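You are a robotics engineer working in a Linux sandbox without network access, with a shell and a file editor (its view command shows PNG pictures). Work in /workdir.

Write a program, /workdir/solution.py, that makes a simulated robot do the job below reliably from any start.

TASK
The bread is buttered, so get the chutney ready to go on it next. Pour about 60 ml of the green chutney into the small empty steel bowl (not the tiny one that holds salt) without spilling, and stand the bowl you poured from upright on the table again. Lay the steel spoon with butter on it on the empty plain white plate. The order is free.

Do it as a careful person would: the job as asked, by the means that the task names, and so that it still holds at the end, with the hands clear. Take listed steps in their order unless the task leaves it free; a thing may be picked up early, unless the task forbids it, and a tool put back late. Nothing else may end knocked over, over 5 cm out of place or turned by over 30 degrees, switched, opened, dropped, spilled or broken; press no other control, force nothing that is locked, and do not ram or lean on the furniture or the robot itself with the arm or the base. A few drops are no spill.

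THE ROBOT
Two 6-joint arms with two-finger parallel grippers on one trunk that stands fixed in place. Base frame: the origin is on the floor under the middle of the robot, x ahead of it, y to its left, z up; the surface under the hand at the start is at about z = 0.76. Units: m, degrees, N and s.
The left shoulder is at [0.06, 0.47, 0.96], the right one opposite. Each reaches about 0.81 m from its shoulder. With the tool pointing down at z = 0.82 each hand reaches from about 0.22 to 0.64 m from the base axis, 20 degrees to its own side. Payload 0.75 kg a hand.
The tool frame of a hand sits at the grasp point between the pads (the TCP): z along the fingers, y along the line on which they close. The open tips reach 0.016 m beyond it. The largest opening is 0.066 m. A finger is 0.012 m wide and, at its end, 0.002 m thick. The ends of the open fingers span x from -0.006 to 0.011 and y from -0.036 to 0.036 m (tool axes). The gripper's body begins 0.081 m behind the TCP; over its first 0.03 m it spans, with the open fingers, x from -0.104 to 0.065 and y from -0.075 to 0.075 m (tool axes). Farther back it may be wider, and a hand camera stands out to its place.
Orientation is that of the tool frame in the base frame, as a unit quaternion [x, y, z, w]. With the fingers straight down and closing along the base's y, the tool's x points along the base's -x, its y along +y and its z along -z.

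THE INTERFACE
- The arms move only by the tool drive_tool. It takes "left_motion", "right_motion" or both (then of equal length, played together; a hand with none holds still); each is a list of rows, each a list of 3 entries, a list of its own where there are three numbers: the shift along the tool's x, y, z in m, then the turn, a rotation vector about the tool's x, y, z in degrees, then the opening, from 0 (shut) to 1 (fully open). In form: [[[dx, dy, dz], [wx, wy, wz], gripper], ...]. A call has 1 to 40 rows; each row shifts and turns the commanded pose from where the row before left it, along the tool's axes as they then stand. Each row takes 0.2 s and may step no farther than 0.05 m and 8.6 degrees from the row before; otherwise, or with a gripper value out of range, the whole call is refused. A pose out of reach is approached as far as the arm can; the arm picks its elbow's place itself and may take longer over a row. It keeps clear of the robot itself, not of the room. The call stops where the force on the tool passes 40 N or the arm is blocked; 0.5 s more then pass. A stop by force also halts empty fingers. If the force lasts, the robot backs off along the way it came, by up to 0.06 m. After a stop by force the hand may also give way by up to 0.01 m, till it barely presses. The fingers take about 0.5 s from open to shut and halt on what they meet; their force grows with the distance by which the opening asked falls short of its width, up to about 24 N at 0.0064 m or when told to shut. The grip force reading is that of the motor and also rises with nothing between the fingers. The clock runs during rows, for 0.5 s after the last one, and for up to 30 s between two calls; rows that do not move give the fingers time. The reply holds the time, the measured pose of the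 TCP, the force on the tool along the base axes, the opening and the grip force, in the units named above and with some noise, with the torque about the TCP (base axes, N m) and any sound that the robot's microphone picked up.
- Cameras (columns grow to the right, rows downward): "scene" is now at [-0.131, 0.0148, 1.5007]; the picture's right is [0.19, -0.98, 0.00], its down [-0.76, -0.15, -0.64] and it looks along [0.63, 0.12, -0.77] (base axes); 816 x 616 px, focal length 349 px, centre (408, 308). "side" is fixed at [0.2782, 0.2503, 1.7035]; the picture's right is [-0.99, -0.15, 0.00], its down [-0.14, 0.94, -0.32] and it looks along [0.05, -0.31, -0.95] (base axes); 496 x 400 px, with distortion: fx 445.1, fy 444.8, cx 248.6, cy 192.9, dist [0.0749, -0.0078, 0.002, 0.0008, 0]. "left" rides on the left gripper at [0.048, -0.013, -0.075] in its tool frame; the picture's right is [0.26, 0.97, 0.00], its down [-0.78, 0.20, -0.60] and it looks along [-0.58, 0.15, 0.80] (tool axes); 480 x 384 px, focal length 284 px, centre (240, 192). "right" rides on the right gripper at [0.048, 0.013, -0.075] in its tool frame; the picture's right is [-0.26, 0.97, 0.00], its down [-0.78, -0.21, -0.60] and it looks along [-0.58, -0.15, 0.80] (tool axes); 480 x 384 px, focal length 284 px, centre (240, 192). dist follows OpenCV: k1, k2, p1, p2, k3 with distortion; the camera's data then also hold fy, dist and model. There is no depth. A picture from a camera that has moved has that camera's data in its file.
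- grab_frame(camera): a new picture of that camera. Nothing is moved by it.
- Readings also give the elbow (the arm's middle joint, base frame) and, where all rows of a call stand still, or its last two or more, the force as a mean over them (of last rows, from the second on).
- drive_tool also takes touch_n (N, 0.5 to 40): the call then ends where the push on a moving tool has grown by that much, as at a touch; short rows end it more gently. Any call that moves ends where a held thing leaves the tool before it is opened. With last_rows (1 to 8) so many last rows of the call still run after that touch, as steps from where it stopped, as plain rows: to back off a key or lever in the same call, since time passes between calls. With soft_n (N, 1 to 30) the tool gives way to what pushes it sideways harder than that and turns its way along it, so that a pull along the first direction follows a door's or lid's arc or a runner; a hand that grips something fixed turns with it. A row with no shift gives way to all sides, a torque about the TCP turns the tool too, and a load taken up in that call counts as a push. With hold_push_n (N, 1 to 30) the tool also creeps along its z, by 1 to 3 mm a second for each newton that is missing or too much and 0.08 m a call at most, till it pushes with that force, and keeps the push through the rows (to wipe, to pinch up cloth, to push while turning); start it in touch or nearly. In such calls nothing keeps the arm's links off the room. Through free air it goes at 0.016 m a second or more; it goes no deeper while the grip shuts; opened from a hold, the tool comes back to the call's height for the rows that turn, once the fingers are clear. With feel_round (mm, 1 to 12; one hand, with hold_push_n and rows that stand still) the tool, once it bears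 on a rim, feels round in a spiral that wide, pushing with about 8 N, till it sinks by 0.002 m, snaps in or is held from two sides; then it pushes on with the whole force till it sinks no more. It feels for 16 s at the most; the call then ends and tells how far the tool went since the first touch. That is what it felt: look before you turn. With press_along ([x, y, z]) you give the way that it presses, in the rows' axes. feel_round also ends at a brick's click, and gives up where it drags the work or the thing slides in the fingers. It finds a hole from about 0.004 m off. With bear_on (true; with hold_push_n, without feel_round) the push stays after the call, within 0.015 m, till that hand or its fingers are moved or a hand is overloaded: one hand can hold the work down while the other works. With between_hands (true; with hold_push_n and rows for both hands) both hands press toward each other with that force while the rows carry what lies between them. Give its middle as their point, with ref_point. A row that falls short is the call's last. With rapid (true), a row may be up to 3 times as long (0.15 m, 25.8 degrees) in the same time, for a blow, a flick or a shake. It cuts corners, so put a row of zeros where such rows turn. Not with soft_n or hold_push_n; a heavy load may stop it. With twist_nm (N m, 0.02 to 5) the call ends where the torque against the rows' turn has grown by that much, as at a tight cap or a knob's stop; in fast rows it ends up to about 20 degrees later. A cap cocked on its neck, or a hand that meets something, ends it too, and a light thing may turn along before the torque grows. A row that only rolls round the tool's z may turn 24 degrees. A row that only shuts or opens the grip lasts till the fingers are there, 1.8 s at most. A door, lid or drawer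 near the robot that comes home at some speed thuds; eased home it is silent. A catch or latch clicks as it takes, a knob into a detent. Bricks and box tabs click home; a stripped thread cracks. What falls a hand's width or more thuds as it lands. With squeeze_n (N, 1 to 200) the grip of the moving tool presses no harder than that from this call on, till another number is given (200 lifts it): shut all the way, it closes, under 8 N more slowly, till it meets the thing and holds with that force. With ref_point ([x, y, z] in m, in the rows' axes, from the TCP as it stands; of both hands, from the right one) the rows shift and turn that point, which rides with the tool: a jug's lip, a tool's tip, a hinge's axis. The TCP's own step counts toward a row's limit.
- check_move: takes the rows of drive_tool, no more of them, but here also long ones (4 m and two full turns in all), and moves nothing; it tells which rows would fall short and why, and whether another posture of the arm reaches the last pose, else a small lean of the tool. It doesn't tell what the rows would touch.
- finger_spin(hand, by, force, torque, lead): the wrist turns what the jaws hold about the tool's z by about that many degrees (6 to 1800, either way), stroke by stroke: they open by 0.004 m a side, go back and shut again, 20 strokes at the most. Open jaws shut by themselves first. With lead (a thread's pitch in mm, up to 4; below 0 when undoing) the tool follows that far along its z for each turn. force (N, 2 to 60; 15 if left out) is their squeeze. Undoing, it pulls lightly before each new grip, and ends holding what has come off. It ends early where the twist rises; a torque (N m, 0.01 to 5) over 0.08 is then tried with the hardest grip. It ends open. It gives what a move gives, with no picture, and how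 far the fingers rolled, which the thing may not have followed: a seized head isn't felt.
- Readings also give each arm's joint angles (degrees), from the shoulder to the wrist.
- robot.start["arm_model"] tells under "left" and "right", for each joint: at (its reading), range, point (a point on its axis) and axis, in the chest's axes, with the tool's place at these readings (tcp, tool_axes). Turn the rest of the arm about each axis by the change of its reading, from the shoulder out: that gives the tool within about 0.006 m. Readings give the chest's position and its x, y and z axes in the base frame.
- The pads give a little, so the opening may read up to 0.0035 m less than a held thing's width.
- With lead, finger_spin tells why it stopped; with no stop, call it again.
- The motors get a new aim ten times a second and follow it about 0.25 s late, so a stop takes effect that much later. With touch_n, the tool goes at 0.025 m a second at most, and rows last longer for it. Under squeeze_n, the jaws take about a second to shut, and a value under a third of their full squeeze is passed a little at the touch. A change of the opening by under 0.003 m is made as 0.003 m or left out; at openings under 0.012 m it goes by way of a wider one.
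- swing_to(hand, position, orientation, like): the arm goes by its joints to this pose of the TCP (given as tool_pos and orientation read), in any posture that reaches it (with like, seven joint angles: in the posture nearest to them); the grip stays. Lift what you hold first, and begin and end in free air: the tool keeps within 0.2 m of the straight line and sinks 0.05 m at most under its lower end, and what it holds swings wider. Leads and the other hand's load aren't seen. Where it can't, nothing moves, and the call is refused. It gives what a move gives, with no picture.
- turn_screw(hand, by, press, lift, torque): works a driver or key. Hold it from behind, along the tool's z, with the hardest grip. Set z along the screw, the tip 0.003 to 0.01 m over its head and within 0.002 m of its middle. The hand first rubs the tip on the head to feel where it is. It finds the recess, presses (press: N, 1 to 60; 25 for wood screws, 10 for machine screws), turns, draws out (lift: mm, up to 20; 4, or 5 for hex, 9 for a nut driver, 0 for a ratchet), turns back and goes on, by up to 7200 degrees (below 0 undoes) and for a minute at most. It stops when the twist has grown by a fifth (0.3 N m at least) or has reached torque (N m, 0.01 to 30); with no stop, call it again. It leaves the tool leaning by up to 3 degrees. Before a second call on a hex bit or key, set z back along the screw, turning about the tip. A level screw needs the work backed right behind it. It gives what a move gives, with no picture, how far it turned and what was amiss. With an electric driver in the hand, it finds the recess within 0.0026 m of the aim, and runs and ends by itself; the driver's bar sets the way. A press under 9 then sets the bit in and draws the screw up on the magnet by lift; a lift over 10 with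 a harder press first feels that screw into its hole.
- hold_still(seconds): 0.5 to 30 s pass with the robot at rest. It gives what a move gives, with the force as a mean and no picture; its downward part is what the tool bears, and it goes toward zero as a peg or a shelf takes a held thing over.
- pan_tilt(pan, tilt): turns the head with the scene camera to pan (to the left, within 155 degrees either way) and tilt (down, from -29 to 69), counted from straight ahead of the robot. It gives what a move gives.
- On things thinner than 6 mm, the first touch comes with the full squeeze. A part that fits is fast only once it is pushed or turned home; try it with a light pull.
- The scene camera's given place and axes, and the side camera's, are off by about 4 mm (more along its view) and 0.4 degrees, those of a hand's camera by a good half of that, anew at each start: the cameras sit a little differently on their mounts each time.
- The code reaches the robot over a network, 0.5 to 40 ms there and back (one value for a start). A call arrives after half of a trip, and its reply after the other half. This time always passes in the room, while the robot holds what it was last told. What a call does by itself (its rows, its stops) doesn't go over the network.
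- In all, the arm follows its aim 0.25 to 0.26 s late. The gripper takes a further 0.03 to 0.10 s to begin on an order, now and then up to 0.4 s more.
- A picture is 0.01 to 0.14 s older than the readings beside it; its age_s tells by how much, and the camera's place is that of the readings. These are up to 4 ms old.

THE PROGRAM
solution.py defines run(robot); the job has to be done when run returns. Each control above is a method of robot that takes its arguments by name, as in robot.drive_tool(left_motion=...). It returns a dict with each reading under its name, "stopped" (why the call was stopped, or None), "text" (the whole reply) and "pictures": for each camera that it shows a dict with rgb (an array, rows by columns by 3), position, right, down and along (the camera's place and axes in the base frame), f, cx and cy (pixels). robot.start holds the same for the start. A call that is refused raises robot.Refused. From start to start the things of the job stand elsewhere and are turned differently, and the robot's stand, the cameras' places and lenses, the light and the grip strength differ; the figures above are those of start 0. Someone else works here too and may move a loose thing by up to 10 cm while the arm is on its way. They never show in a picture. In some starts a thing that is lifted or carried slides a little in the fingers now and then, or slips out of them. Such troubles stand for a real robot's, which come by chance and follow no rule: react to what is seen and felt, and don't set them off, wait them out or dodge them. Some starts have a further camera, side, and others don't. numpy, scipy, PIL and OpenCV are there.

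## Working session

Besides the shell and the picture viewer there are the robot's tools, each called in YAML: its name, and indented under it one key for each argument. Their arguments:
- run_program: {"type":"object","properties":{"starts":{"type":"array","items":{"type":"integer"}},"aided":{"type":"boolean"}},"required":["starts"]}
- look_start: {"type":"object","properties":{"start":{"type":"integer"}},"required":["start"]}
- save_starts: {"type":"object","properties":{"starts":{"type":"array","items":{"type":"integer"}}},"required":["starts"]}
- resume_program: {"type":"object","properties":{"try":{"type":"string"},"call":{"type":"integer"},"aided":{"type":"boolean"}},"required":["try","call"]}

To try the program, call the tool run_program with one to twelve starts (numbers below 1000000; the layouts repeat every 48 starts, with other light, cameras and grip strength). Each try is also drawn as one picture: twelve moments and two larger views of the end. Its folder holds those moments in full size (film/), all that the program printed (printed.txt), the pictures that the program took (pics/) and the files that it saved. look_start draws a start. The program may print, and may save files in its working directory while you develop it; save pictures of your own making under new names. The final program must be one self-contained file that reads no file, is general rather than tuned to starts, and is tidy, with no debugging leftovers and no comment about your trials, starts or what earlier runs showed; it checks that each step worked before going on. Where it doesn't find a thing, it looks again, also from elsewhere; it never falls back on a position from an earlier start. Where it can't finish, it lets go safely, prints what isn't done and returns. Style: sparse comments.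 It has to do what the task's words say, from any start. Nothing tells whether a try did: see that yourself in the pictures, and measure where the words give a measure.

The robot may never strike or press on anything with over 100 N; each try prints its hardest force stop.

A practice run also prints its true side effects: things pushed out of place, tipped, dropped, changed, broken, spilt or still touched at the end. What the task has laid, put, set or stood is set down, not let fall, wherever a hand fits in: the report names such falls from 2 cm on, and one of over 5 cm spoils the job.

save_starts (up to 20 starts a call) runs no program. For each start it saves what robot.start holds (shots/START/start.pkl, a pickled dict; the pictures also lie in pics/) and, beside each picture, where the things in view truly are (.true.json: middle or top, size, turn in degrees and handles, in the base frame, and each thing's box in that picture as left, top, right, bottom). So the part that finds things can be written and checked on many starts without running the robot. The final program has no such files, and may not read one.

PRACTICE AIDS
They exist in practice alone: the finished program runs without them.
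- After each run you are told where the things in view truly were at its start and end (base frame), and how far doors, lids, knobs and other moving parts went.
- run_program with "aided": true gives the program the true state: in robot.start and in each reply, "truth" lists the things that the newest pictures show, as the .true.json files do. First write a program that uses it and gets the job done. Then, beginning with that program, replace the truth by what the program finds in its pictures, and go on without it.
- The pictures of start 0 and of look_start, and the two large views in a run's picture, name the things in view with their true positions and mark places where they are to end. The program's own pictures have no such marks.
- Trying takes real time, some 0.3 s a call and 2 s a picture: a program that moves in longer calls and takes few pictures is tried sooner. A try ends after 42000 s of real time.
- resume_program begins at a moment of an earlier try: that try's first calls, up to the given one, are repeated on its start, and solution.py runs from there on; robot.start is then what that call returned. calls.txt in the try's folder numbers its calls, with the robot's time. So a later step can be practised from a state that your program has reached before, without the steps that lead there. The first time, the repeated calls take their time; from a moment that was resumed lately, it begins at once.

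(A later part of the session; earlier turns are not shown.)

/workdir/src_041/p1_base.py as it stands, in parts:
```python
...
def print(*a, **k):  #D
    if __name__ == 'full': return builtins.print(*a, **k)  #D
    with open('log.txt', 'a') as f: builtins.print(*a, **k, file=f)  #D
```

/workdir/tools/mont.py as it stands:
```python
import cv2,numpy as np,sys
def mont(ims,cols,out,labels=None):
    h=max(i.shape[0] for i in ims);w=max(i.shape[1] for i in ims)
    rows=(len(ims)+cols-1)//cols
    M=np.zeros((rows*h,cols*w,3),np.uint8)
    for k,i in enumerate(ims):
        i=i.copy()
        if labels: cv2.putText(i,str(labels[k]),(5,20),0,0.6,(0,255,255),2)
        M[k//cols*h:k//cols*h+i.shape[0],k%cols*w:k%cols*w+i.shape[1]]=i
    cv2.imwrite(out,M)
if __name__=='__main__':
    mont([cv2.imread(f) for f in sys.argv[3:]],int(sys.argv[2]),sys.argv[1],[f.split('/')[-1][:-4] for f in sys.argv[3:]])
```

run_program:
  starts: [132,133,190,200,251,305,363,415,466,521,572,618]

```text
start 132: the program ran to its end; ended at 226 s after 146 calls; force stops 0; side effects: none; picture: runs/042_start132/film.png
truly, at the start (base frame, m): steel bowl of green chutney middle [0.509, -0.186, 0.782], turned -21.0 degrees; small steel dip bowl middle [0.571, 0.011, 0.778], turned -1.0 degrees; plank table top [0.47, -0.05, 0.76], turned -90.0 degrees; steel butter spoon middle [0.303, -0.181, 0.766], turned 77.0 degrees; side plate middle [0.36, 0.215, 0.77], turned -90.0 degrees; butter-smeared bread slice middle [0.312, 0.017, 0.786]; bread slice middle [0.298, 0.012, 0.773]; speckled side plate middle [0.296, 0.009, 0.769], turned -90.0 degrees; tomato ketchup bottle flip lid middle [0.675, -0.3, 0.96], turned to -0.0 degrees (shut 0.0, open 150.0); tomato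 slice middle [0.358, 0.393, 0.774], turned -15.0 degrees; tomato slice middle [0.295, 0.41, 0.767], turned 33.0 degrees; lunch box lid middle [0.53, -0.473, 0.827], turned to -0.0 degrees (shut 0.0, open 105.0); tomato slice middle [0.364, 0.402, 0.767], turned -7.0 degrees
truly, at the end (base frame, m): steel bowl of green chutney middle [0.51, -0.178, 0.782], turned -21.0 degrees; small steel dip bowl middle [0.571, 0.011, 0.778], turned -1.0 degrees; plank table top [0.47, -0.05, 0.76], turned -90.0 degrees; steel butter spoon middle [0.351, 0.207, 0.778], turned 60.0 degrees; side plate middle [0.36, 0.215, 0.77], turned -90.0 degrees; tomato slice middle [0.325, 0.463, 0.768], turned 171.0 degrees; cucumber slice middle [0.358, 0.504, 0.771], turned 170.0 degrees; cucumber slice middle [0.316, 0.516, 0.767], turned 151.0 degrees; tomato slice middle [0.295, 0.41, 0.767], turned 33.0 degrees; steel plate of salad slices middle [0.34, 0.455, 0.769], turned -90.0 degrees; tomato slice middle [0.358, 0.393, 0.774], turned -15.0 degrees; cucumber slice middle [0.364, 0.513, 0.766], turned -95.0 degrees; tomato slice middle [0.364, 0.402, 0.767], turned -7.0 degrees; cucumber slice middle [0.399, 0.478, 0.766], turned 156.0 degrees; lunch box lid middle [0.53, -0.473, 0.827], turned to -0.0 degrees (shut 0.0, open 105.0); boiled potato slice middle [0.366, 0.648, 0.768], turned 171.0 degrees
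truly, parts that move: tomato ketchup bottle flip lid turns from 0 (shut) to 150 (open) degrees: -0 at the start, -0 to -0 on the way, -0 at the end; lunch box lid turns from 0 (shut) to 105 (open) degrees: -0 at the start, -0 to -0 on the way, -0 at the end; sandwich press lid turns from 0 (shut) to 100 (open) degrees: -0 at the start, -0 to -0 on the way, -0 at the end; dial turns from 0 (shut) to 355 (open) degrees: 0 at the start, 0 to 0 on the way, 0 at the end
Done: about 59 ml poured.

start 133: the program ran to its end; ended at 208 s after 126 calls; force stops 0; side effects: none; picture: runs/042_start133/film.png
truly, at the start (base frame, m): steel bowl of green chutney middle [0.487, -0.203, 0.782], turned -72.0 degrees; small steel dip bowl middle [0.46, 0.045, 0.778], turned -50.0 degrees; plank table top [0.47, -0.05, 0.76], turned -90.0 degrees; steel butter spoon middle [0.303, -0.181, 0.766], turned 77.0 degrees; side plate middle [0.36, 0.215, 0.77], turned -90.0 degrees; butter-smeared bread slice middle [0.312, 0.017, 0.786]; bread slice middle [0.298, 0.012, 0.773]; speckled side plate middle [0.296, 0.009, 0.769], turned -90.0 degrees; tomato ketchup bottle flip lid middle [0.675, -0.3, 0.96], turned to -0.0 degrees (shut 0.0, open 150.0); tomato slice middle [0.358, 0.393, 0.774], turned -15.0 degrees; tiny steel salt bowl middle [0.652, -0.205, 0.774], turned -90.0 degrees; tomato slice middle [0.364, 0.402, 0.767], turned -7.0 degrees; tomato ketchup bottle middle [0.675, -0.3, 0.858], turned -98.0 degrees; tomato slice middle [0.295, 0.41, 0.767], turned 33.0 degrees; lunch box lid middle [0.53, -0.473, 0.827], turned to -0.0 degrees (shut 0.0, open 105.0); block of soft butter middle [0.635, 0.311, 0.777]
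truly, at the end (base frame, m): steel bowl of green chutney middle [0.492, -0.198, 0.782], turned -75.0 degrees; small steel dip bowl middle [0.46, 0.045, 0.778], turned -50.0 degrees; plank table top [0.47, -0.05, 0.76], turned -90.0 degrees; steel butter spoon middle [0.345, 0.184, 0.777], turned 70.0 degrees; side plate middle [0.36, 0.215, 0.77], turned -90.0 degrees; tomato slice middle [0.325, 0.463, 0.768], turned 171.0 degrees; cucumber slice middle [0.358, 0.504, 0.771], turned 170.0 degrees; cucumber slice middle [0.316, 0.516, 0.767], turned 151.0 degrees; steel plate of salad slices middle [0.34, 0.455, 0.769], turned -90.0 degrees; tomato slice middle [0.295, 0.41, 0.767], turned 33.0 degrees; tomato slice middle [0.358, 0.393, 0.774], turned -15.0 degrees; cucumber slice middle [0.364, 0.513, 0.766], turned -95.0 degrees; tomato slice middle [0.364, 0.402, 0.767], turned -7.0 degrees; cucumber slice middle [0.399, 0.478, 0.766], turned 156.0 degrees; lunch box lid middle [0.53, -0.473, 0.827], turned to -0.0 degrees (shut 0.0, open 105.0); boiled potato slice middle [0.366, 0.648, 0.768], turned 171.0 degrees
truly, parts that move: tomato ketchup bottle flip lid turns from 0 (shut) to 150 (open) degrees: -0 at the start, -0 to -0 on the way, -0 at the end; lunch box lid turns from 0 (shut) to 105 (open) degrees: -0 at the start, -0 to -0 on the way, -0 at the end; dial turns from 0 (shut) to 355 (open) degrees: 0 at the start, 0 to 0 on the way, 0 at the end
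Done: about 62 ml poured.

start 190: the program ran to its end; ended at 600 s after 370 calls; force stops 0; side effects: none; picture: runs/042_start190/film.png
truly, at the start (base frame, m): steel bowl of green chutney middle [0.558, -0.122, 0.782], turned 118.0 degrees; small steel dip bowl middle [0.642, 0.083, 0.778], turned 147.0 degrees; plank table top [0.52, 0.0, 0.76], turned -90.0 degrees; steel butter spoon middle [0.353, -0.131, 0.766], turned 77.0 degrees; side plate middle [0.363, 0.272, 0.77], turned -179.0 degrees; butter-smeared bread slice middle [0.362, 0.067, 0.786]; bread slice middle [0.348, 0.062, 0.773]; speckled side plate middle [0.346, 0.06, 0.769], turned -90.0 degrees; tomato slice middle [0.408, 0.443, 0.774], turned -15.0 degrees; tomato slice middle [0.414, 0.452, 0.767], turned -7.0 degrees; tomato slice middle [0.345, 0.46, 0.767], turned 33.0 degrees; steel plate of salad slices middle [0.39, 0.505, 0.769], turned -90.0 degrees; tomato slice middle [0.375, 0.513, 0.768], turned 171.0 degrees; cucumber slice middle [0.449, 0.529, 0.766], turned 156.0 degrees; cucumber slice middle [0.408, 0.554, 0.771], turned 170.0 degrees; block of soft butter middle [0.685, 0.361, 0.777]
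truly, at the end (base frame, m): steel bowl of green chutney middle [0.365, -0.14, 0.782], turned 127.0 degrees; small steel dip bowl middle [0.642, 0.083, 0.778], turned 147.0 degrees; plank table top [0.52, 0.0, 0.76], turned -90.0 degrees; steel butter spoon middle [0.372, 0.283, 0.777], turned -130.0 degrees; side plate middle [0.361, 0.269, 0.77], turned -180.0 degrees; tomato slice middle [0.345, 0.46, 0.767], turned 33.0 degrees; tomato slice middle [0.375, 0.513, 0.768], turned 171.0 degrees; tomato slice middle [0.408, 0.443, 0.774], turned -15.0 degrees; steel plate of salad slices middle [0.39, 0.505, 0.769], turned -90.0 degrees; tomato slice middle [0.414, 0.452, 0.767], turned -7.0 degrees; cucumber slice middle [0.366, 0.567, 0.767], turned 151.0 degrees; cucumber slice middle [0.408, 0.554, 0.771], turned 170.0 degrees; cucumber slice middle [0.414, 0.563, 0.766], turned -95.0 degrees; cucumber slice middle [0.449, 0.529, 0.766], turned 156.0 degrees; sandwich press lid middle [0.457, -0.695, 0.853], turned to -0.0 degrees (shut 0.0, open 100.0); lunch box lid middle [0.58, -0.423, 0.827], turned to -0.0 degrees (shut 0.0, open 105.0)
truly, parts that move: sandwich press lid turns from 0 (shut) to 100 (open) degrees: -0 at the start, -0 to -0 on the way, -0 at the end; lunch box lid turns from 0 (shut) to 105 (open) degrees: -0 at the start, -0 to -0 on the way, -0 at the end; tomato ketchup bottle flip lid turns from 0 (shut) to 150 (open) degrees: -0 at the start, -0 to -0 on the way, -0 at the end; dial turns from 0 (shut) to 355 (open) degrees: 0 at the start, 0 to 0 on the way, 0 at the end
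the chutney bowl has slid in the fingers
the chutney bowl has slid in the fingers
Done: about 53 ml poured.

start 200: the program ran to its end; ended at 188 s after 108 calls; force stops 0; side effects: none; picture: runs/042_start200/film.png
truly, at the start (base frame, m): steel bowl of green chutney middle [0.502, -0.261, 0.782], turned 179.0 degrees; small steel dip bowl middle [0.503, 0.011, 0.778], turned -145.0 degrees; plank table top [0.47, -0.05, 0.76], turned -90.0 degrees; steel butter spoon middle [0.303, -0.181, 0.766], turned 77.0 degrees; side plate middle [0.346, 0.214, 0.77], turned -1.0 degrees; butter-smeared bread slice middle [0.312, 0.017, 0.786]; bread slice middle [0.298, 0.012, 0.773]; speckled side plate middle [0.296, 0.009, 0.769], turned -90.0 degrees; tomato ketchup bottle flip lid middle [0.675, -0.3, 0.96], turned to -0.0 degrees (shut 0.0, open 150.0); tomato slice middle [0.358, 0.393, 0.774], turned -15.0 degrees; tomato slice middle [0.295, 0.41, 0.767], turned 33.0 degrees; tomato ketchup bottle middle [0.675, -0.3, 0.858], turned -98.0 degrees; tomato slice middle [0.364, 0.402, 0.767], turned -7.0 degrees; lunch box lid middle [0.53, -0.473, 0.827], turned to -0.0 degrees (shut 0.0, open 105.0)
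truly, at the end (base frame, m): steel bowl of green chutney middle [0.514, -0.268, 0.782], turned 168.0 degrees; small steel dip bowl middle [0.503, 0.011, 0.778], turned -145.0 degrees; plank table top [0.47, -0.05, 0.76], turned -90.0 degrees; steel butter spoon middle [0.336, 0.22, 0.779], turned 65.0 degrees; side plate middle [0.346, 0.214, 0.77], turned -1.0 degrees; tomato slice middle [0.325, 0.463, 0.768], turned 171.0 degrees; cucumber slice middle [0.358, 0.504, 0.771], turned 170.0 degrees; cucumber slice middle [0.316, 0.516, 0.767], turned 151.0 degrees; tomato slice middle [0.295, 0.41, 0.767], turned 33.0 degrees; steel plate of salad slices middle [0.34, 0.455, 0.769], turned -90.0 degrees; tomato slice middle [0.358, 0.393, 0.774], turned -15.0 degrees; cucumber slice middle [0.364, 0.513, 0.766], turned -95.0 degrees; tomato slice middle [0.364, 0.402, 0.767], turned -7.0 degrees; cucumber slice middle [0.399, 0.478, 0.766], turned 156.0 degrees; lunch box lid middle [0.53, -0.473, 0.827], turned to -0.0 degrees (shut 0.0, open 105.0); boiled potato slice middle [0.366, 0.648, 0.768], turned 171.0 degrees
truly, parts that move: tomato ketchup bottle flip lid turns from 0 (shut) to 150 (open) degrees: -0 at the start, -0 to -0 on the way, -0 at the end; lunch box lid turns from 0 (shut) to 105 (open) degrees: -0 at the start, -0 to -0 on the way, -0 at the end; sandwich press lid turns from 0 (shut) to 100 (open) degrees: -0 at the start, -0 to -0 on the way, -0 at the end; sandwich press switch turns from -7 (shut) to 7 (open) degrees: -7 at the start, -7 to -7 on the way, -7 at the end; dial turns from 0 (shut) to 355 (open) degrees: 0 at the start, 0 to 0 on the way, 0 at the end
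Done: about 57 ml poured.

start 251: the program ran to its end; ended at 254 s after 156 calls; force stops 0; side effects: none; picture: runs/042_start251/film.png
truly, at the start (base frame, m): steel bowl of green chutney middle [0.46, -0.278, 0.782], turned 144.0 degrees; small steel dip bowl middle [0.555, 0.035, 0.778], turned 1.0 degrees; plank table top [0.47, -0.05, 0.76], turned -90.0 degrees; steel butter spoon middle [0.303, -0.181, 0.766], turned 77.0 degrees; side plate middle [0.299, 0.218, 0.77], turned 177.0 degrees; butter-smeared bread slice middle [0.312, 0.017, 0.786]; bread slice middle [0.298, 0.012, 0.773]; speckled side plate middle [0.296, 0.009, 0.769], turned -90.0 degrees; tomato slice middle [0.358, 0.393, 0.774], turned -15.0 degrees; tomato slice middle [0.364, 0.402, 0.767], turned -7.0 degrees; tomato slice middle [0.295, 0.41, 0.767], turned 33.0 degrees; steel plate of salad slices middle [0.34, 0.455, 0.769], turned -90.0 degrees; tomato slice middle [0.325, 0.463, 0.768], turned 171.0 degrees; tomato ketchup bottle flip lid middle [0.675, -0.3, 0.96], turned to -0.0 degrees (shut 0.0, open 150.0); block of soft butter middle [0.635, 0.311, 0.777]; steel butter dish middle [0.635, 0.31, 0.767], turned -90.0 degrees
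truly, at the end (base frame, m): steel bowl of green chutney middle [0.466, -0.273, 0.782], turned 144.0 degrees; small steel dip bowl middle [0.555, 0.035, 0.778], turned 1.0 degrees; plank table top [0.47, -0.05, 0.76], turned -90.0 degrees; steel butter spoon middle [0.29, 0.207, 0.778], turned 79.0 degrees; side plate middle [0.299, 0.218, 0.77], turned 177.0 degrees; tomato slice middle [0.325, 0.463, 0.768], turned 171.0 degrees; cucumber slice middle [0.358, 0.504, 0.771], turned 170.0 degrees; cucumber slice middle [0.316, 0.516, 0.767], turned 151.0 degrees; tomato slice middle [0.295, 0.41, 0.767], turned 33.0 degrees; steel plate of salad slices middle [0.34, 0.455, 0.769], turned -90.0 degrees; tomato slice middle [0.358, 0.393, 0.774], turned -15.0 degrees; cucumber slice middle [0.364, 0.513, 0.766], turned -95.0 degrees; tomato slice middle [0.364, 0.402, 0.767], turned -7.0 degrees; cucumber slice middle [0.399, 0.478, 0.766], turned 156.0 degrees; lunch box lid middle [0.53, -0.473, 0.827], turned to -0.0 degrees (shut 0.0, open 105.0); boiled potato slice middle [0.366, 0.648, 0.768], turned 171.0 degrees
truly, parts that move: tomato ketchup bottle flip lid turns from 0 (shut) to 150 (open) degrees: -0 at the start, -0 to -0 on the way, -0 at the end; lunch box lid turns from 0 (shut) to 105 (open) degrees: -0 at the start, -0 to -0 on the way, -0 at the end; sandwich press lid turns from 0 (shut) to 100 (open) degrees: -0 at the start, -0 to -0 on the way, -0 at the end; sandwich press switch turns from -7 (shut) to 7 (open) degrees: -7 at the start, -7 to -7 on the way, -7 at the end; dial turns from 0 (shut) to 355 (open) degrees: 0 at the start, 0 to 0 on the way, 0 at the end
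Done: about 57 ml poured.

start 305: the program ran to its end; ended at 217 s after 141 calls; force stops 0; side effects: none; picture: runs/042_start305/film.png
truly, at the start (base frame, m): steel bowl of green chutney middle [0.424, -0.241, 0.782], turned -177.0 degrees; small steel dip bowl middle [0.457, 0.018, 0.778], turned -161.0 degrees; plank table top [0.47, -0.05, 0.76], turned -90.0 degrees; steel butter spoon middle [0.303, -0.181, 0.766], turned 77.0 degrees; side plate middle [0.36, 0.215, 0.77], turned -90.0 degrees; butter-smeared bread slice middle [0.312, 0.017, 0.786]; bread slice middle [0.298, 0.012, 0.773]; speckled side plate middle [0.296, 0.009, 0.769], turned -90.0 degrees; tomato slice middle [0.358, 0.393, 0.774], turned -15.0 degrees; tomato ketchup bottle flip lid middle [0.675, -0.3, 0.96], turned to -0.0 degrees (shut 0.0, open 150.0); tomato slice middle [0.364, 0.402, 0.767], turned -7.0 degrees; tomato slice middle [0.295, 0.41, 0.767], turned 33.0 degrees; steel plate of salad slices middle [0.34, 0.455, 0.769], turned -90.0 degrees; tomato slice middle [0.325, 0.463, 0.768], turned 171.0 degrees; block of soft butter middle [0.635, 0.311, 0.777]; tomato ketchup bottle middle [0.675, -0.3, 0.858], turned -98.0 degrees
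truly, at the end (base frame, m): steel bowl of green chutney middle [0.429, -0.241, 0.782], turned 178.0 degrees; small steel dip bowl middle [0.457, 0.018, 0.778], turned -161.0 degrees; plank table top [0.47, -0.05, 0.76], turned -90.0 degrees; steel butter spoon middle [0.345, 0.19, 0.777], turned 60.0 degrees; side plate middle [0.36, 0.215, 0.77], turned -90.0 degrees; tomato slice middle [0.325, 0.463, 0.768], turned 171.0 degrees; cucumber slice middle [0.358, 0.504, 0.771], turned 170.0 degrees; cucumber slice middle [0.316, 0.516, 0.767], turned 151.0 degrees; tomato slice middle [0.295, 0.41, 0.767], turned 33.0 degrees; steel plate of salad slices middle [0.34, 0.455, 0.769], turned -90.0 degrees; tomato slice middle [0.358, 0.393, 0.774], turned -15.0 degrees; cucumber slice middle [0.364, 0.513, 0.766], turned -95.0 degrees; tomato slice middle [0.364, 0.402, 0.767], turned -7.0 degrees; cucumber slice middle [0.399, 0.478, 0.766], turned 156.0 degrees; lunch box lid middle [0.53, -0.473, 0.827], turned to -0.0 degrees (shut 0.0, open 105.0); boiled potato slice middle [0.366, 0.648, 0.768], turned 171.0 degrees
truly, parts that move: tomato ketchup bottle flip lid turns from 0 (shut) to 150 (open) degrees: -0 at the start, -0 to -0 on the way, -0 at the end; lunch box lid turns from 0 (shut) to 105 (open) degrees: -0 at the start, -0 to -0 on the way, -0 at the end; sandwich press lid turns from 0 (shut) to 100 (open) degrees: -0 at the start, -0 to -0 on the way, -0 at the end; dial turns from 0 (shut) to 355 (open) degrees: 0 at the start, 0 to 0 on the way, 0 at the end
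Done: about 60 ml poured.

start 363: the program ran to its end; ended at 230 s after 146 calls; force stops 0; side effects: none; picture: runs/042_start363/film.png
truly, at the start (base frame, m): steel bowl of green chutney middle [0.536, -0.241, 0.782], turned -109.0 degrees; small steel dip bowl middle [0.544, 0.046, 0.778], turned 103.0 degrees; plank table top [0.47, -0.05, 0.76], turned -90.0 degrees; steel butter spoon middle [0.303, -0.181, 0.766], turned 77.0 degrees; side plate middle [0.36, 0.215, 0.77], turned -90.0 degrees; butter-smeared bread slice middle [0.312, 0.017, 0.786]; bread slice middle [0.298, 0.012, 0.773]; speckled side plate middle [0.296, 0.009, 0.769], turned -90.0 degrees; tomato ketchup bottle flip lid middle [0.675, -0.3, 0.96], turned to -0.0 degrees (shut 0.0, open 150.0); tiny steel salt bowl middle [0.652, -0.205, 0.774], turned -90.0 degrees; tomato ketchup bottle middle [0.675, -0.3, 0.858], turned -98.0 degrees; tomato slice middle [0.358, 0.393, 0.774], turned -15.0 degrees; tomato slice middle [0.364, 0.402, 0.767], turned -7.0 degrees; lunch box lid middle [0.53, -0.473, 0.827], turned to -0.0 degrees (shut 0.0, open 105.0); tomato slice middle [0.295, 0.41, 0.767], turned 33.0 degrees; lunch box middle [0.53, -0.47, 0.782], turned -2.0 degrees
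truly, at the end (base frame, m): steel bowl of green chutney middle [0.54, -0.241, 0.782], turned -106.0 degrees; small steel dip bowl middle [0.544, 0.046, 0.778], turned 103.0 degrees; plank table top [0.47, -0.05, 0.76], turned -90.0 degrees; steel butter spoon middle [0.339, 0.227, 0.78], turned 62.0 degrees; side plate middle [0.36, 0.215, 0.77], turned -90.0 degrees; tomato slice middle [0.325, 0.463, 0.768], turned 171.0 degrees; cucumber slice middle [0.358, 0.504, 0.771], turned 170.0 degrees; cucumber slice middle [0.316, 0.516, 0.767], turned 151.0 degrees; steel plate of salad slices middle [0.34, 0.455, 0.769], turned -90.0 degrees; tomato slice middle [0.295, 0.41, 0.767], turned 33.0 degrees; cucumber slice middle [0.364, 0.513, 0.766], turned -95.0 degrees; tomato slice middle [0.358, 0.393, 0.774], turned -15.0 degrees; tomato slice middle [0.364, 0.402, 0.767], turned -7.0 degrees; cucumber slice middle [0.399, 0.478, 0.766], turned 156.0 degrees; lunch box lid middle [0.53, -0.473, 0.827], turned to -0.0 degrees (shut 0.0, open 105.0); boiled potato slice middle [0.366, 0.648, 0.768], turned 171.0 degrees
truly, parts that move: tomato ketchup bottle flip lid turns from 0 (shut) to 150 (open) degrees: -0 at the start, -0 to -0 on the way, -0 at the end; lunch box lid turns from 0 (shut) to 105 (open) degrees: -0 at the start, -0 to -0 on the way, -0 at the end; sandwich press lid turns from 0 (shut) to 100 (open) degrees: -0 at the start, -0 to -0 on the way, -0 at the end; dial turns from 0 (shut) to 355 (open) degrees: 0 at the start, 0 to 0 on the way, 0 at the end
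Done: about 63 ml poured.

start 415: the program ran to its end; ended at 267 s after 165 calls; force stops 0; side effects: none; picture: runs/042_start415/film.png
truly, at the start (base frame, m): steel bowl of green chutney middle [0.422, -0.209, 0.782], turned 112.0 degrees; small steel dip bowl middle [0.538, 0.061, 0.778], turned 6.0 degrees; plank table top [0.47, 0.0, 0.76], turned -90.0 degrees; steel butter spoon middle [0.303, -0.131, 0.766], turned 77.0 degrees; side plate middle [0.36, 0.265, 0.77], turned -90.0 degrees; butter-smeared bread slice middle [0.312, 0.067, 0.786]; bread slice middle [0.298, 0.062, 0.773]; speckled side plate middle [0.297, 0.059, 0.769], turned -90.0 degrees; tomato ketchup bottle flip lid middle [0.675, -0.25, 0.96], turned to -0.0 degrees (shut 0.0, open 150.0); lunch box lid middle [0.53, -0.423, 0.827], turned to -0.0 degrees (shut 0.0, open 105.0); tomato ketchup bottle middle [0.675, -0.25, 0.858], turned -98.0 degrees; tiny steel salt bowl middle [0.652, -0.155, 0.774], turned -90.0 degrees; lunch box middle [0.53, -0.42, 0.782], turned -2.0 degrees
truly, at the end (base frame, m): steel bowl of green chutney middle [0.461, -0.035, 0.782], turned 110.0 degrees; small steel dip bowl middle [0.538, 0.061, 0.778], turned 6.0 degrees; plank table top [0.47, 0.0, 0.76], turned -90.0 degrees; steel butter spoon middle [0.35, 0.257, 0.778], turned 60.0 degrees; side plate middle [0.36, 0.265, 0.77], turned -90.0 degrees; tomato slice middle [0.358, 0.443, 0.774], turned -15.0 degrees; tomato slice middle [0.295, 0.46, 0.767], turned 33.0 degrees; tomato slice middle [0.325, 0.513, 0.768], turned 171.0 degrees; tomato slice middle [0.364, 0.452, 0.767], turned -7.0 degrees; steel plate of salad slices middle [0.34, 0.505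, 0.769], turned -90.0 degrees; cucumber slice middle [0.358, 0.554, 0.771], turned 170.0 degrees; cucumber slice middle [0.317, 0.566, 0.767], turned 151.0 degrees; cucumber slice middle [0.364, 0.563, 0.766], turned -95.0 degrees; cucumber slice middle [0.399, 0.528, 0.766], turned 156.0 degrees; sandwich press lid middle [0.407, -0.695, 0.853], turned to -0.0 degrees (shut 0.0, open 100.0); lunch box lid middle [0.53, -0.423, 0.827], turned to -0.0 degrees (shut 0.0, open 105.0)
truly, parts that move: tomato ketchup bottle flip lid turns from 0 (shut) to 150 (open) degrees: -0 at the start, -0 to -0 on the way, -0 at the end; lunch box lid turns from 0 (shut) to 105 (open) degrees: -0 at the start, -0 to -0 on the way, -0 at the end; sandwich press lid turns from 0 (shut) to 100 (open) degrees: -0 at the start, -0 to -0 on the way, -0 at the end; sandwich press switch turns from -7 (shut) to 7 (open) degrees: -7 at the start, -7 to -7 on the way, -7 at the end; dial turns from 0 (shut) to 355 (open) degrees: 0 at the start, 0 to 0 on the way, 0 at the end
Done: about 59 ml poured.

start 466: the program ran to its end; ended at 251 s after 163 calls; force stops 0; side effects: none; picture: runs/042_start466/film.png
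truly, at the start (base frame, m): steel bowl of green chutney middle [0.496, -0.14, 0.782], turned -143.0 degrees; small steel dip bowl middle [0.517, 0.095, 0.778], turned -177.0 degrees; plank table top [0.47, -0.05, 0.76], turned -90.0 degrees; steel butter spoon middle [0.303, -0.181, 0.766], turned 77.0 degrees; side plate middle [0.331, 0.215, 0.77], turned -88.0 degrees; butter-smeared bread slice middle [0.312, 0.017, 0.786]; bread slice middle [0.298, 0.012, 0.773]; speckled side plate middle [0.296, 0.009, 0.769], turned -90.0 degrees; tomato slice middle [0.358, 0.393, 0.774], turned -15.0 degrees; tomato slice middle [0.364, 0.402, 0.767], turned -7.0 degrees; tomato slice middle [0.295, 0.41, 0.767], turned 33.0 degrees; steel plate of salad slices middle [0.34, 0.455, 0.769], turned -90.0 degrees; tomato slice middle [0.325, 0.463, 0.768], turned 171.0 degrees; tomato ketchup bottle flip lid middle [0.675, -0.3, 0.96], turned to -0.0 degrees (shut 0.0, open 150.0); cucumber slice middle [0.399, 0.478, 0.766], turned 156.0 degrees; block of soft butter middle [0.635, 0.311, 0.777]
truly, at the end (base frame, m): steel bowl of green chutney middle [0.485, -0.043, 0.782], turned -139.0 degrees; small steel dip bowl middle [0.517, 0.095, 0.778], turned -177.0 degrees; plank table top [0.47, -0.05, 0.76], turned -90.0 degrees; steel butter spoon middle [0.324, 0.208, 0.778], turned 60.0 degrees; side plate middle [0.331, 0.215, 0.77], turned -88.0 degrees; tomato slice middle [0.325, 0.463, 0.768], turned 171.0 degrees; cucumber slice middle [0.358, 0.504, 0.771], turned 170.0 degrees; cucumber slice middle [0.316, 0.516, 0.767], turned 151.0 degrees; tomato slice middle [0.295, 0.41, 0.767], turned 33.0 degrees; steel plate of salad slices middle [0.34, 0.455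, 0.769], turned -90.0 degrees; tomato slice middle [0.358, 0.393, 0.774], turned -15.0 degrees; cucumber slice middle [0.364, 0.513, 0.766], turned -95.0 degrees; tomato slice middle [0.364, 0.402, 0.767], turned -7.0 degrees; cucumber slice middle [0.399, 0.478, 0.766], turned 156.0 degrees; lunch box lid middle [0.53, -0.473, 0.827], turned to -0.0 degrees (shut 0.0, open 105.0); boiled potato slice middle [0.366, 0.648, 0.768], turned 171.0 degrees
truly, parts that move: tomato ketchup bottle flip lid turns from 0 (shut) to 150 (open) degrees: -0 at the start, -0 to -0 on the way, -0 at the end; lunch box lid turns from 0 (shut) to 105 (open) degrees: -0 at the start, -0 to -0 on the way, -0 at the end; sandwich press lid turns from 0 (shut) to 100 (open) degrees: -0 at the start, -0 to -0 on the way, -0 at the end; dial turns from 0 (shut) to 355 (open) degrees: 0 at the start, 0 to 0 on the way, 0 at the end
Done: about 68 ml poured.

start 521: the program ran to its end; ended at 213 s after 129 calls; force stops 0; side effects: none; picture: runs/042_start521/film.png
truly, at the start (base frame, m): steel bowl of green chutney middle [0.517, -0.175, 0.782], turned -100.0 degrees; small steel dip bowl middle [0.617, 0.071, 0.778], turned -139.0 degrees; plank table top [0.52, -0.05, 0.76], turned -90.0 degrees; steel butter spoon middle [0.353, -0.181, 0.766], turned 77.0 degrees; side plate middle [0.41, 0.215, 0.77], turned -90.0 degrees; butter-smeared bread slice middle [0.362, 0.017, 0.786]; bread slice middle [0.348, 0.012, 0.773]; speckled side plate middle [0.346, 0.009, 0.769], turned -90.0 degrees; tomato slice middle [0.408, 0.393, 0.774], turned -15.0 degrees; tomato slice middle [0.345, 0.41, 0.767], turned 33.0 degrees; tomato slice middle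 [0.414, 0.402, 0.767], turned -7.0 degrees; tomato ketchup bottle flip lid middle [0.725, -0.3, 0.96], turned to -0.0 degrees (shut 0.0, open 150.0); lunch box lid middle [0.58, -0.473, 0.827], turned to -0.0 degrees (shut 0.0, open 105.0); steel plate of salad slices middle [0.39, 0.455, 0.769], turned -90.0 degrees; tomato ketchup bottle middle [0.725, -0.3, 0.858], turned -98.0 degrees; tomato slice middle [0.375, 0.463, 0.768], turned 171.0 degrees
truly, at the end (base frame, m): steel bowl of green chutney middle [0.53, -0.004, 0.782], turned -99.0 degrees; small steel dip bowl middle [0.617, 0.071, 0.778], turned -139.0 degrees; plank table top [0.52, -0.05, 0.76], turned -90.0 degrees; steel butter spoon middle [0.391, 0.184, 0.776], turned 48.0 degrees; side plate middle [0.41, 0.215, 0.77], turned -90.0 degrees; tomato slice middle [0.375, 0.463, 0.768], turned 171.0 degrees; tomato slice middle [0.345, 0.41, 0.767], turned 33.0 degrees; cucumber slice middle [0.366, 0.516, 0.767], turned 151.0 degrees; steel plate of salad slices middle [0.39, 0.455, 0.769], turned -90.0 degrees; cucumber slice middle [0.408, 0.504, 0.771], turned 170.0 degrees; tomato slice middle [0.408, 0.393, 0.774], turned -15.0 degrees; cucumber slice middle [0.414, 0.513, 0.766], turned -95.0 degrees; tomato slice middle [0.414, 0.402, 0.767], turned -7.0 degrees; cucumber slice middle [0.449, 0.478, 0.766], turned 156.0 degrees; boiled potato slice middle [0.416, 0.648, 0.768], turned 171.0 degrees; lunch box lid middle [0.58, -0.473, 0.827], turned to -0.0 degrees (shut 0.0, open 105.0)
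truly, parts that move: tomato ketchup bottle flip lid turns from 0 (shut) to 150 (open) degrees: -0 at the start, -0 to -0 on the way, -0 at the end; lunch box lid turns from 0 (shut) to 105 (open) degrees: -0 at the start, -0 to -0 on the way, -0 at the end; sandwich press lid turns from 0 (shut) to 100 (open) degrees: -0 at the start, -0 to -0 on the way, -0 at the end; dial turns from 0 (shut) to 355 (open) degrees: 0 at the start, 0 to 0 on the way, 0 at the end
Done: about 57 ml poured.

start 572: the program ran to its end; ended at 323 s after 189 calls; force stops 0; side effects: none; picture: runs/042_start572/film.png
truly, at the start (base frame, m): steel bowl of green chutney middle [0.455, -0.166, 0.782], turned -162.0 degrees; small steel dip bowl middle [0.565, 0.042, 0.778], turned 132.0 degrees; plank table top [0.47, -0.05, 0.76], turned -90.0 degrees; steel butter spoon middle [0.303, -0.181, 0.766], turned 77.0 degrees; side plate middle [0.36, 0.215, 0.77], turned -90.0 degrees; butter-smeared bread slice middle [0.312, 0.017, 0.786]; bread slice middle [0.298, 0.012, 0.773]; speckled side plate middle [0.296, 0.009, 0.769], turned -90.0 degrees; tomato ketchup bottle flip lid middle [0.675, -0.3, 0.96], turned to -0.0 degrees (shut 0.0, open 150.0); lunch box lid middle [0.53, -0.473, 0.827], turned to -0.0 degrees (shut 0.0, open 105.0); tomato ketchup bottle middle [0.675, -0.3, 0.858], turned -98.0 degrees; tiny steel salt bowl middle [0.652, -0.205, 0.774], turned -90.0 degrees; tomato slice middle [0.358, 0.393, 0.774], turned -15.0 degrees; lunch box middle [0.53, -0.47, 0.782], turned -2.0 degrees; tomato slice middle [0.364, 0.402, 0.767], turned -7.0 degrees; tomato slice middle [0.295, 0.41, 0.767], turned 33.0 degrees
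truly, at the end (base frame, m): steel bowl of green chutney middle [0.472, -0.035, 0.782], turned -156.0 degrees; small steel dip bowl middle [0.565, 0.042, 0.778], turned 132.0 degrees; plank table top [0.47, -0.05, 0.76], turned -90.0 degrees; steel butter spoon middle [0.348, 0.198, 0.777], turned 52.0 degrees; side plate middle [0.36, 0.215, 0.77], turned -90.0 degrees; tomato slice middle [0.325, 0.463, 0.768], turned 171.0 degrees; cucumber slice middle [0.358, 0.504, 0.771], turned 170.0 degrees; cucumber slice middle [0.316, 0.516, 0.767], turned 151.0 degrees; tomato slice middle [0.295, 0.41, 0.767], turned 33.0 degrees; steel plate of salad slices middle [0.34, 0.455, 0.769], turned -90.0 degrees; tomato slice middle [0.358, 0.393, 0.774], turned -15.0 degrees; cucumber slice middle [0.364, 0.513, 0.766], turned -95.0 degrees; tomato slice middle [0.364, 0.402, 0.767], turned -7.0 degrees; cucumber slice middle [0.399, 0.478, 0.766], turned 156.0 degrees; lunch box lid middle [0.53, -0.473, 0.827], turned to -0.0 degrees (shut 0.0, open 105.0); boiled potato slice middle [0.366, 0.648, 0.768], turned 171.0 degrees
truly, parts that move: tomato ketchup bottle flip lid turns from 0 (shut) to 150 (open) degrees: -0 at the start, -0 to -0 on the way, -0 at the end; lunch box lid turns from 0 (shut) to 105 (open) degrees: -0 at the start, -0 to -0 on the way, -0 at the end; dial turns from 0 (shut) to 355 (open) degrees: 0 at the start, 0 to 0 on the way, 0 at the end; sandwich press lid turns from 0 (shut) to 100 (open) degrees: -0 at the start, -0 to -0 on the way, -0 at the end
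the chutney bowl has slid in the fingers
Done: about 57 ml poured.

start 618: the program ran to its end; ended at 263 s after 166 calls; force stops 0; side effects: none; picture: runs/042_start618/film.png
truly, at the start (base frame, m): steel bowl of green chutney middle [0.49, -0.231, 0.782], turned 86.0 degrees; small steel dip bowl middle [0.539, -0.019, 0.778], turned 158.0 degrees; plank table top [0.47, -0.05, 0.76], turned -90.0 degrees; steel butter spoon middle [0.303, -0.181, 0.766], turned 77.0 degrees; side plate middle [0.441, 0.214, 0.77], turned 88.0 degrees; butter-smeared bread slice middle [0.312, 0.017, 0.786]; bread slice middle [0.298, 0.012, 0.773]; speckled side plate middle [0.296, 0.009, 0.769], turned -90.0 degrees; tomato ketchup bottle flip lid middle [0.675, -0.3, 0.96], turned to -0.0 degrees (shut 0.0, open 150.0); tomato slice middle [0.358, 0.393, 0.774], turned -15.0 degrees; tomato ketchup bottle middle [0.675, -0.3, 0.858], turned -98.0 degrees; tomato slice middle [0.364, 0.402, 0.767], turned -7.0 degrees; tiny steel salt bowl middle [0.652, -0.205, 0.774], turned -90.0 degrees; lunch box lid middle [0.53, -0.473, 0.827], turned to -0.0 degrees (shut 0.0, open 105.0); tomato slice middle [0.295, 0.41, 0.767], turned 33.0 degrees; lunch box middle [0.53, -0.47, 0.782], turned -2.0 degrees
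truly, at the end (base frame, m): steel bowl of green chutney middle [0.494, -0.227, 0.782], turned 86.0 degrees; small steel dip bowl middle [0.539, -0.019, 0.778], turned 158.0 degrees; plank table top [0.47, -0.05, 0.76], turned -90.0 degrees; steel butter spoon middle [0.43, 0.18, 0.776], turned 57.0 degrees; side plate middle [0.442, 0.216, 0.77], turned 87.0 degrees; tomato slice middle [0.325, 0.463, 0.768], turned 171.0 degrees; cucumber slice middle [0.358, 0.504, 0.771], turned 170.0 degrees; cucumber slice middle [0.316, 0.516, 0.767], turned 151.0 degrees; tomato slice middle [0.295, 0.41, 0.767], turned 33.0 degrees; steel plate of salad slices middle [0.34, 0.455, 0.769], turned -90.0 degrees; tomato slice middle [0.358, 0.393, 0.774], turned -15.0 degrees; cucumber slice middle [0.364, 0.513, 0.766], turned -95.0 degrees; tomato slice middle [0.364, 0.402, 0.767], turned -7.0 degrees; cucumber slice middle [0.399, 0.478, 0.766], turned 156.0 degrees; lunch box lid middle [0.53, -0.473, 0.827], turned to -0.0 degrees (shut 0.0, open 105.0); boiled potato slice middle [0.366, 0.648, 0.768], turned 171.0 degrees
truly, parts that move: tomato ketchup bottle flip lid turns from 0 (shut) to 150 (open) degrees: -0 at the start, -0 to -0 on the way, -0 at the end; lunch box lid turns from 0 (shut) to 105 (open) degrees: -0 at the start, -0 to -0 on the way, -0 at the end; sandwich press lid turns from 0 (shut) to 100 (open) degrees: -0 at the start, -0 to -0 on the way, -0 at the end; dial turns from 0 (shut) to 355 (open) degrees: 0 at the start, 0 to 0 on the way, 0 at the end
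Done: about 60 ml poured.
```

```bash
cd /workdir && cat tools/ends.py && ls runs/042_start190 runs/042_start190/film && ls runs/042_start190/pics | tail -8
```

```text
import sys,glob,os,json,cv2,numpy as np
sys.path.insert(0,'/workdir/tools')
from mont import mont
# ends.py RUN... : last scene picture (cropped) and last picture of the watching hand
tiles=[];names=[]
for run in sys.argv[1:]:
    d=f'/workdir/runs/{run}'
    sc=sorted(glob.glob(d+'/pics/*scene.png'))[-1]
    im=cv2.imread(sc); h,w=im.shape[:2]
    tiles.append(cv2.resize(im[int(h*.36):int(h*.68),int(w*.27):int(w*.72)],(440,236),interpolation=cv2.INTER_CUBIC)); names.append(run)
    hand=[f for f in sorted(glob.glob(d+'/pics/*.png')) if 'scene' not in f and 'side' not in f][-1]
    im=cv2.imread(hand); g=im.astype(float)
    tiles.append(cv2.copyMakeBorder(cv2.resize(im,(295,236),interpolation=cv2.INTER_AREA),0,0,0,0,cv2.BORDER_CONSTANT)); names.append(os.path.basename(hand))
pairs=[np.hstack(tiles[i:i+2]) for i in range(0,len(tiles),2)]
mont(pairs,2,'/workdir/out/a.png',names[::2])
runs/042_start190:
calls.txt
film
film.png
pics
printed.txt
solution.py

runs/042_start190/film:
00_0s.png
01_35s.png
02_51s.png
03_81s.png
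04_114s.png
05_162s.png
06_201s.png
07_279s.png
08_377s.png
09_497s.png
10_557s.png
11_600s.png
387_right.json
387_right.png
391_right.json
391_right.png
395_right.json
395_right.png
407_scene.json
407_scene.png
```

```bash
cd /workdir && python tools/ends.py 042_start132 042_start133 042_start190 042_start200 042_start251 042_start305 042_start363 042_start415 042_start466 042_start521 042_start572 042_start618 && python -c "
import cv2; print(cv2.imread('out/a.png').shape)"
```

```text
(1416, 1470, 3)
```

View /workdir/out/a.png

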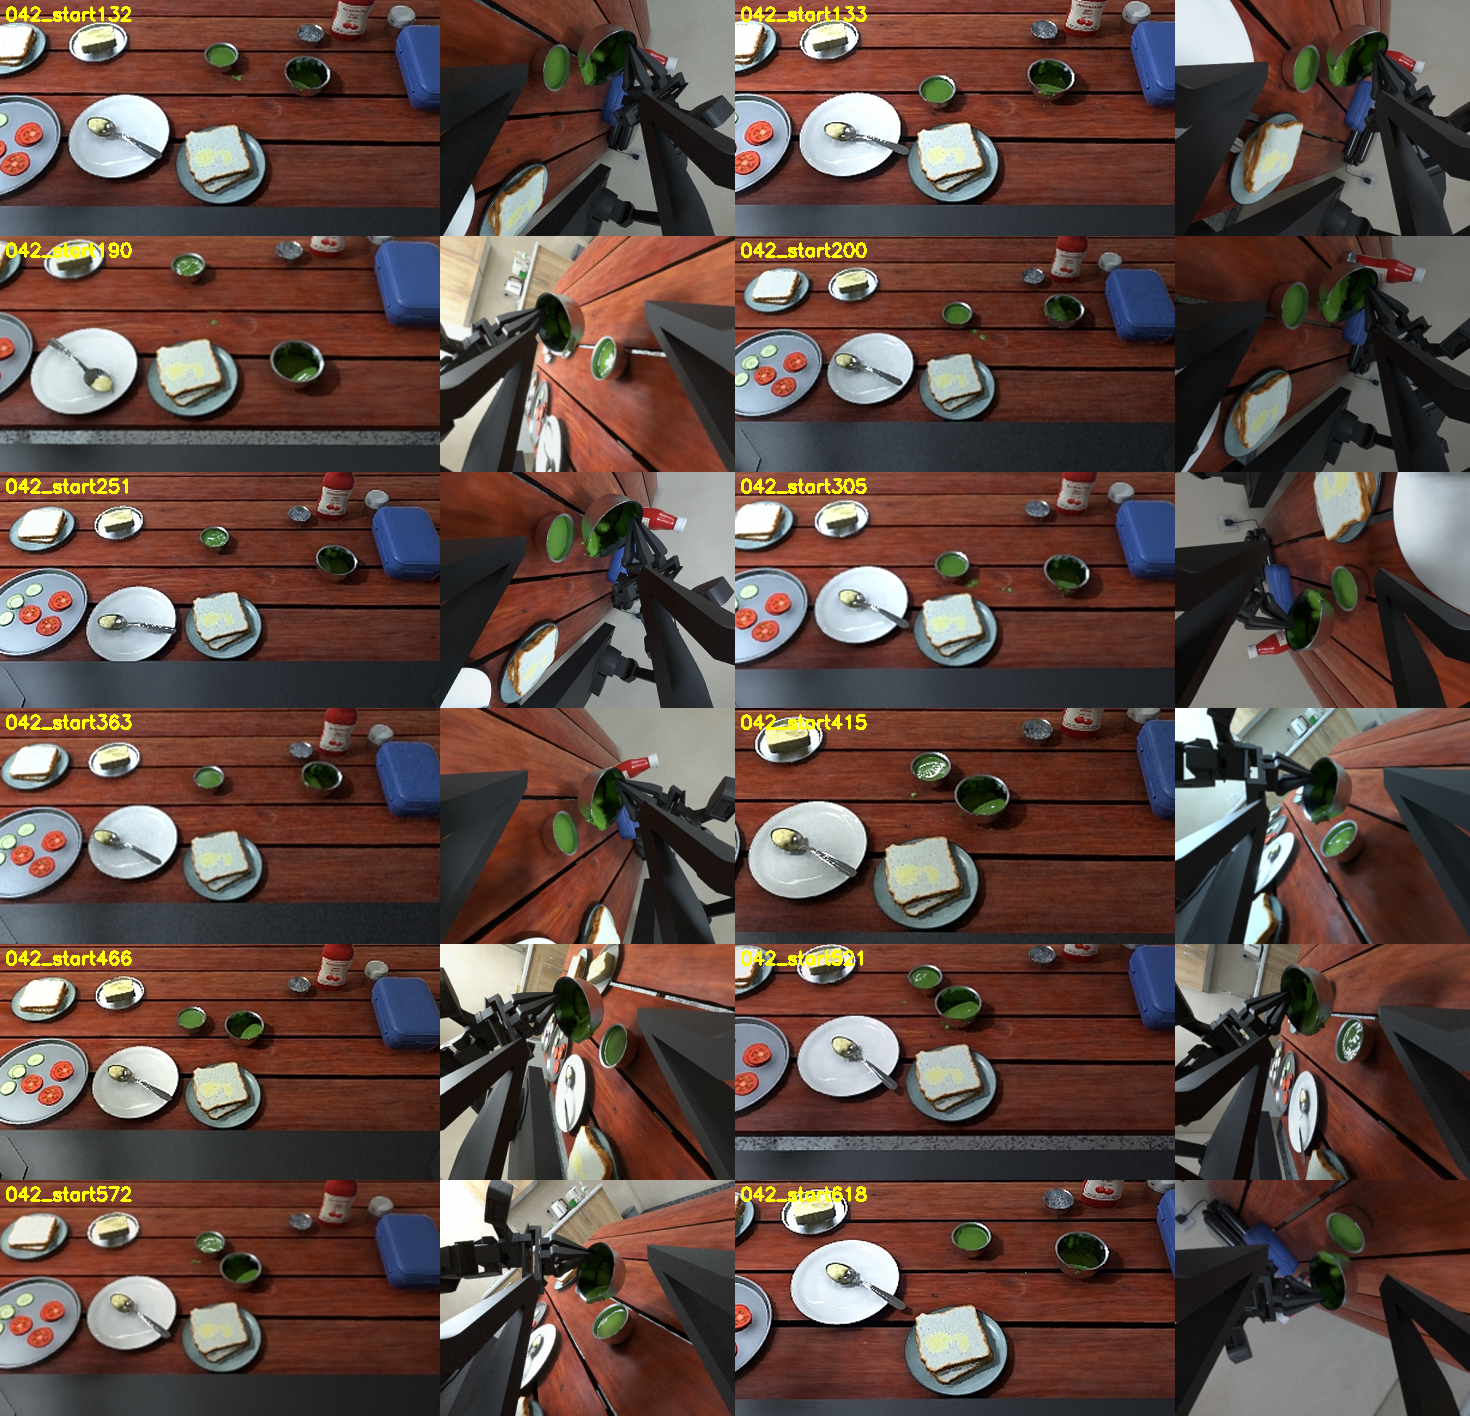

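```bash
cd /workdir && head -5 runs/042_start190/calls.txt | cut -c1-300; echo; for d in runs/041_start* runs/042_start*; do echo "== $d: $(tr '\n' '|' < $d/printed.txt)"; grep -i -E "stopp|left the|thud|sound|refus|touch" $d/calls.txt | cut -c1-200 | head -12; done
```

```text
1 4.8 s drive_tool
2 8.7 s drive_tool
3 9.8 s pan_tilt
4 9.9 s grab_frame
5 20.4 s drive_tool

== runs/041_start36: Done: about 59 ml poured.|
== runs/041_start37: Done: about 60 ml poured.|
== runs/042_start132: Done: about 59 ml poured.|
== runs/042_start133: Done: about 62 ml poured.|
== runs/042_start190: the chutney bowl has slid in the fingers|the chutney bowl has slid in the fingers|Done: about 53 ml poured.|
== runs/042_start200: Done: about 57 ml poured.|
== runs/042_start251: Done: about 57 ml poured.|
== runs/042_start305: Done: about 60 ml poured.|
== runs/042_start363: Done: about 63 ml poured.|
== runs/042_start415: Done: about 59 ml poured.|
== runs/042_start466: Done: about 68 ml poured.|
== runs/042_start521: Done: about 57 ml poured.|
== runs/042_start572: the chutney bowl has slid in the fingers|Done: about 57 ml poured.|
== runs/042_start618: Done: about 60 ml poured.|
```

```bash
cd /workdir && python - <<'E'
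import glob,cv2,numpy as np,sys
sys.path.insert(0,'tools')
from mont import mont
tiles=[];names=[]
for s in [132,190,200,305,415,521,572,133,251,363,466,618]:
    d=f'runs/042_start{s}'
    f=sorted(glob.glob(d+'/pics/*scene.png'))[-1]
    im=cv2.imread(f);h,w=im.shape[:2]
    tiles.append(cv2.resize(im[int(h*.37):int(h*.57),int(w*.43):int(w*.63)],(440,330),interpolation=cv2.INTER_CUBIC));names.append(str(s))
mont(tiles,4,'out/a.png',names)
E
```

```text
(no output)
```

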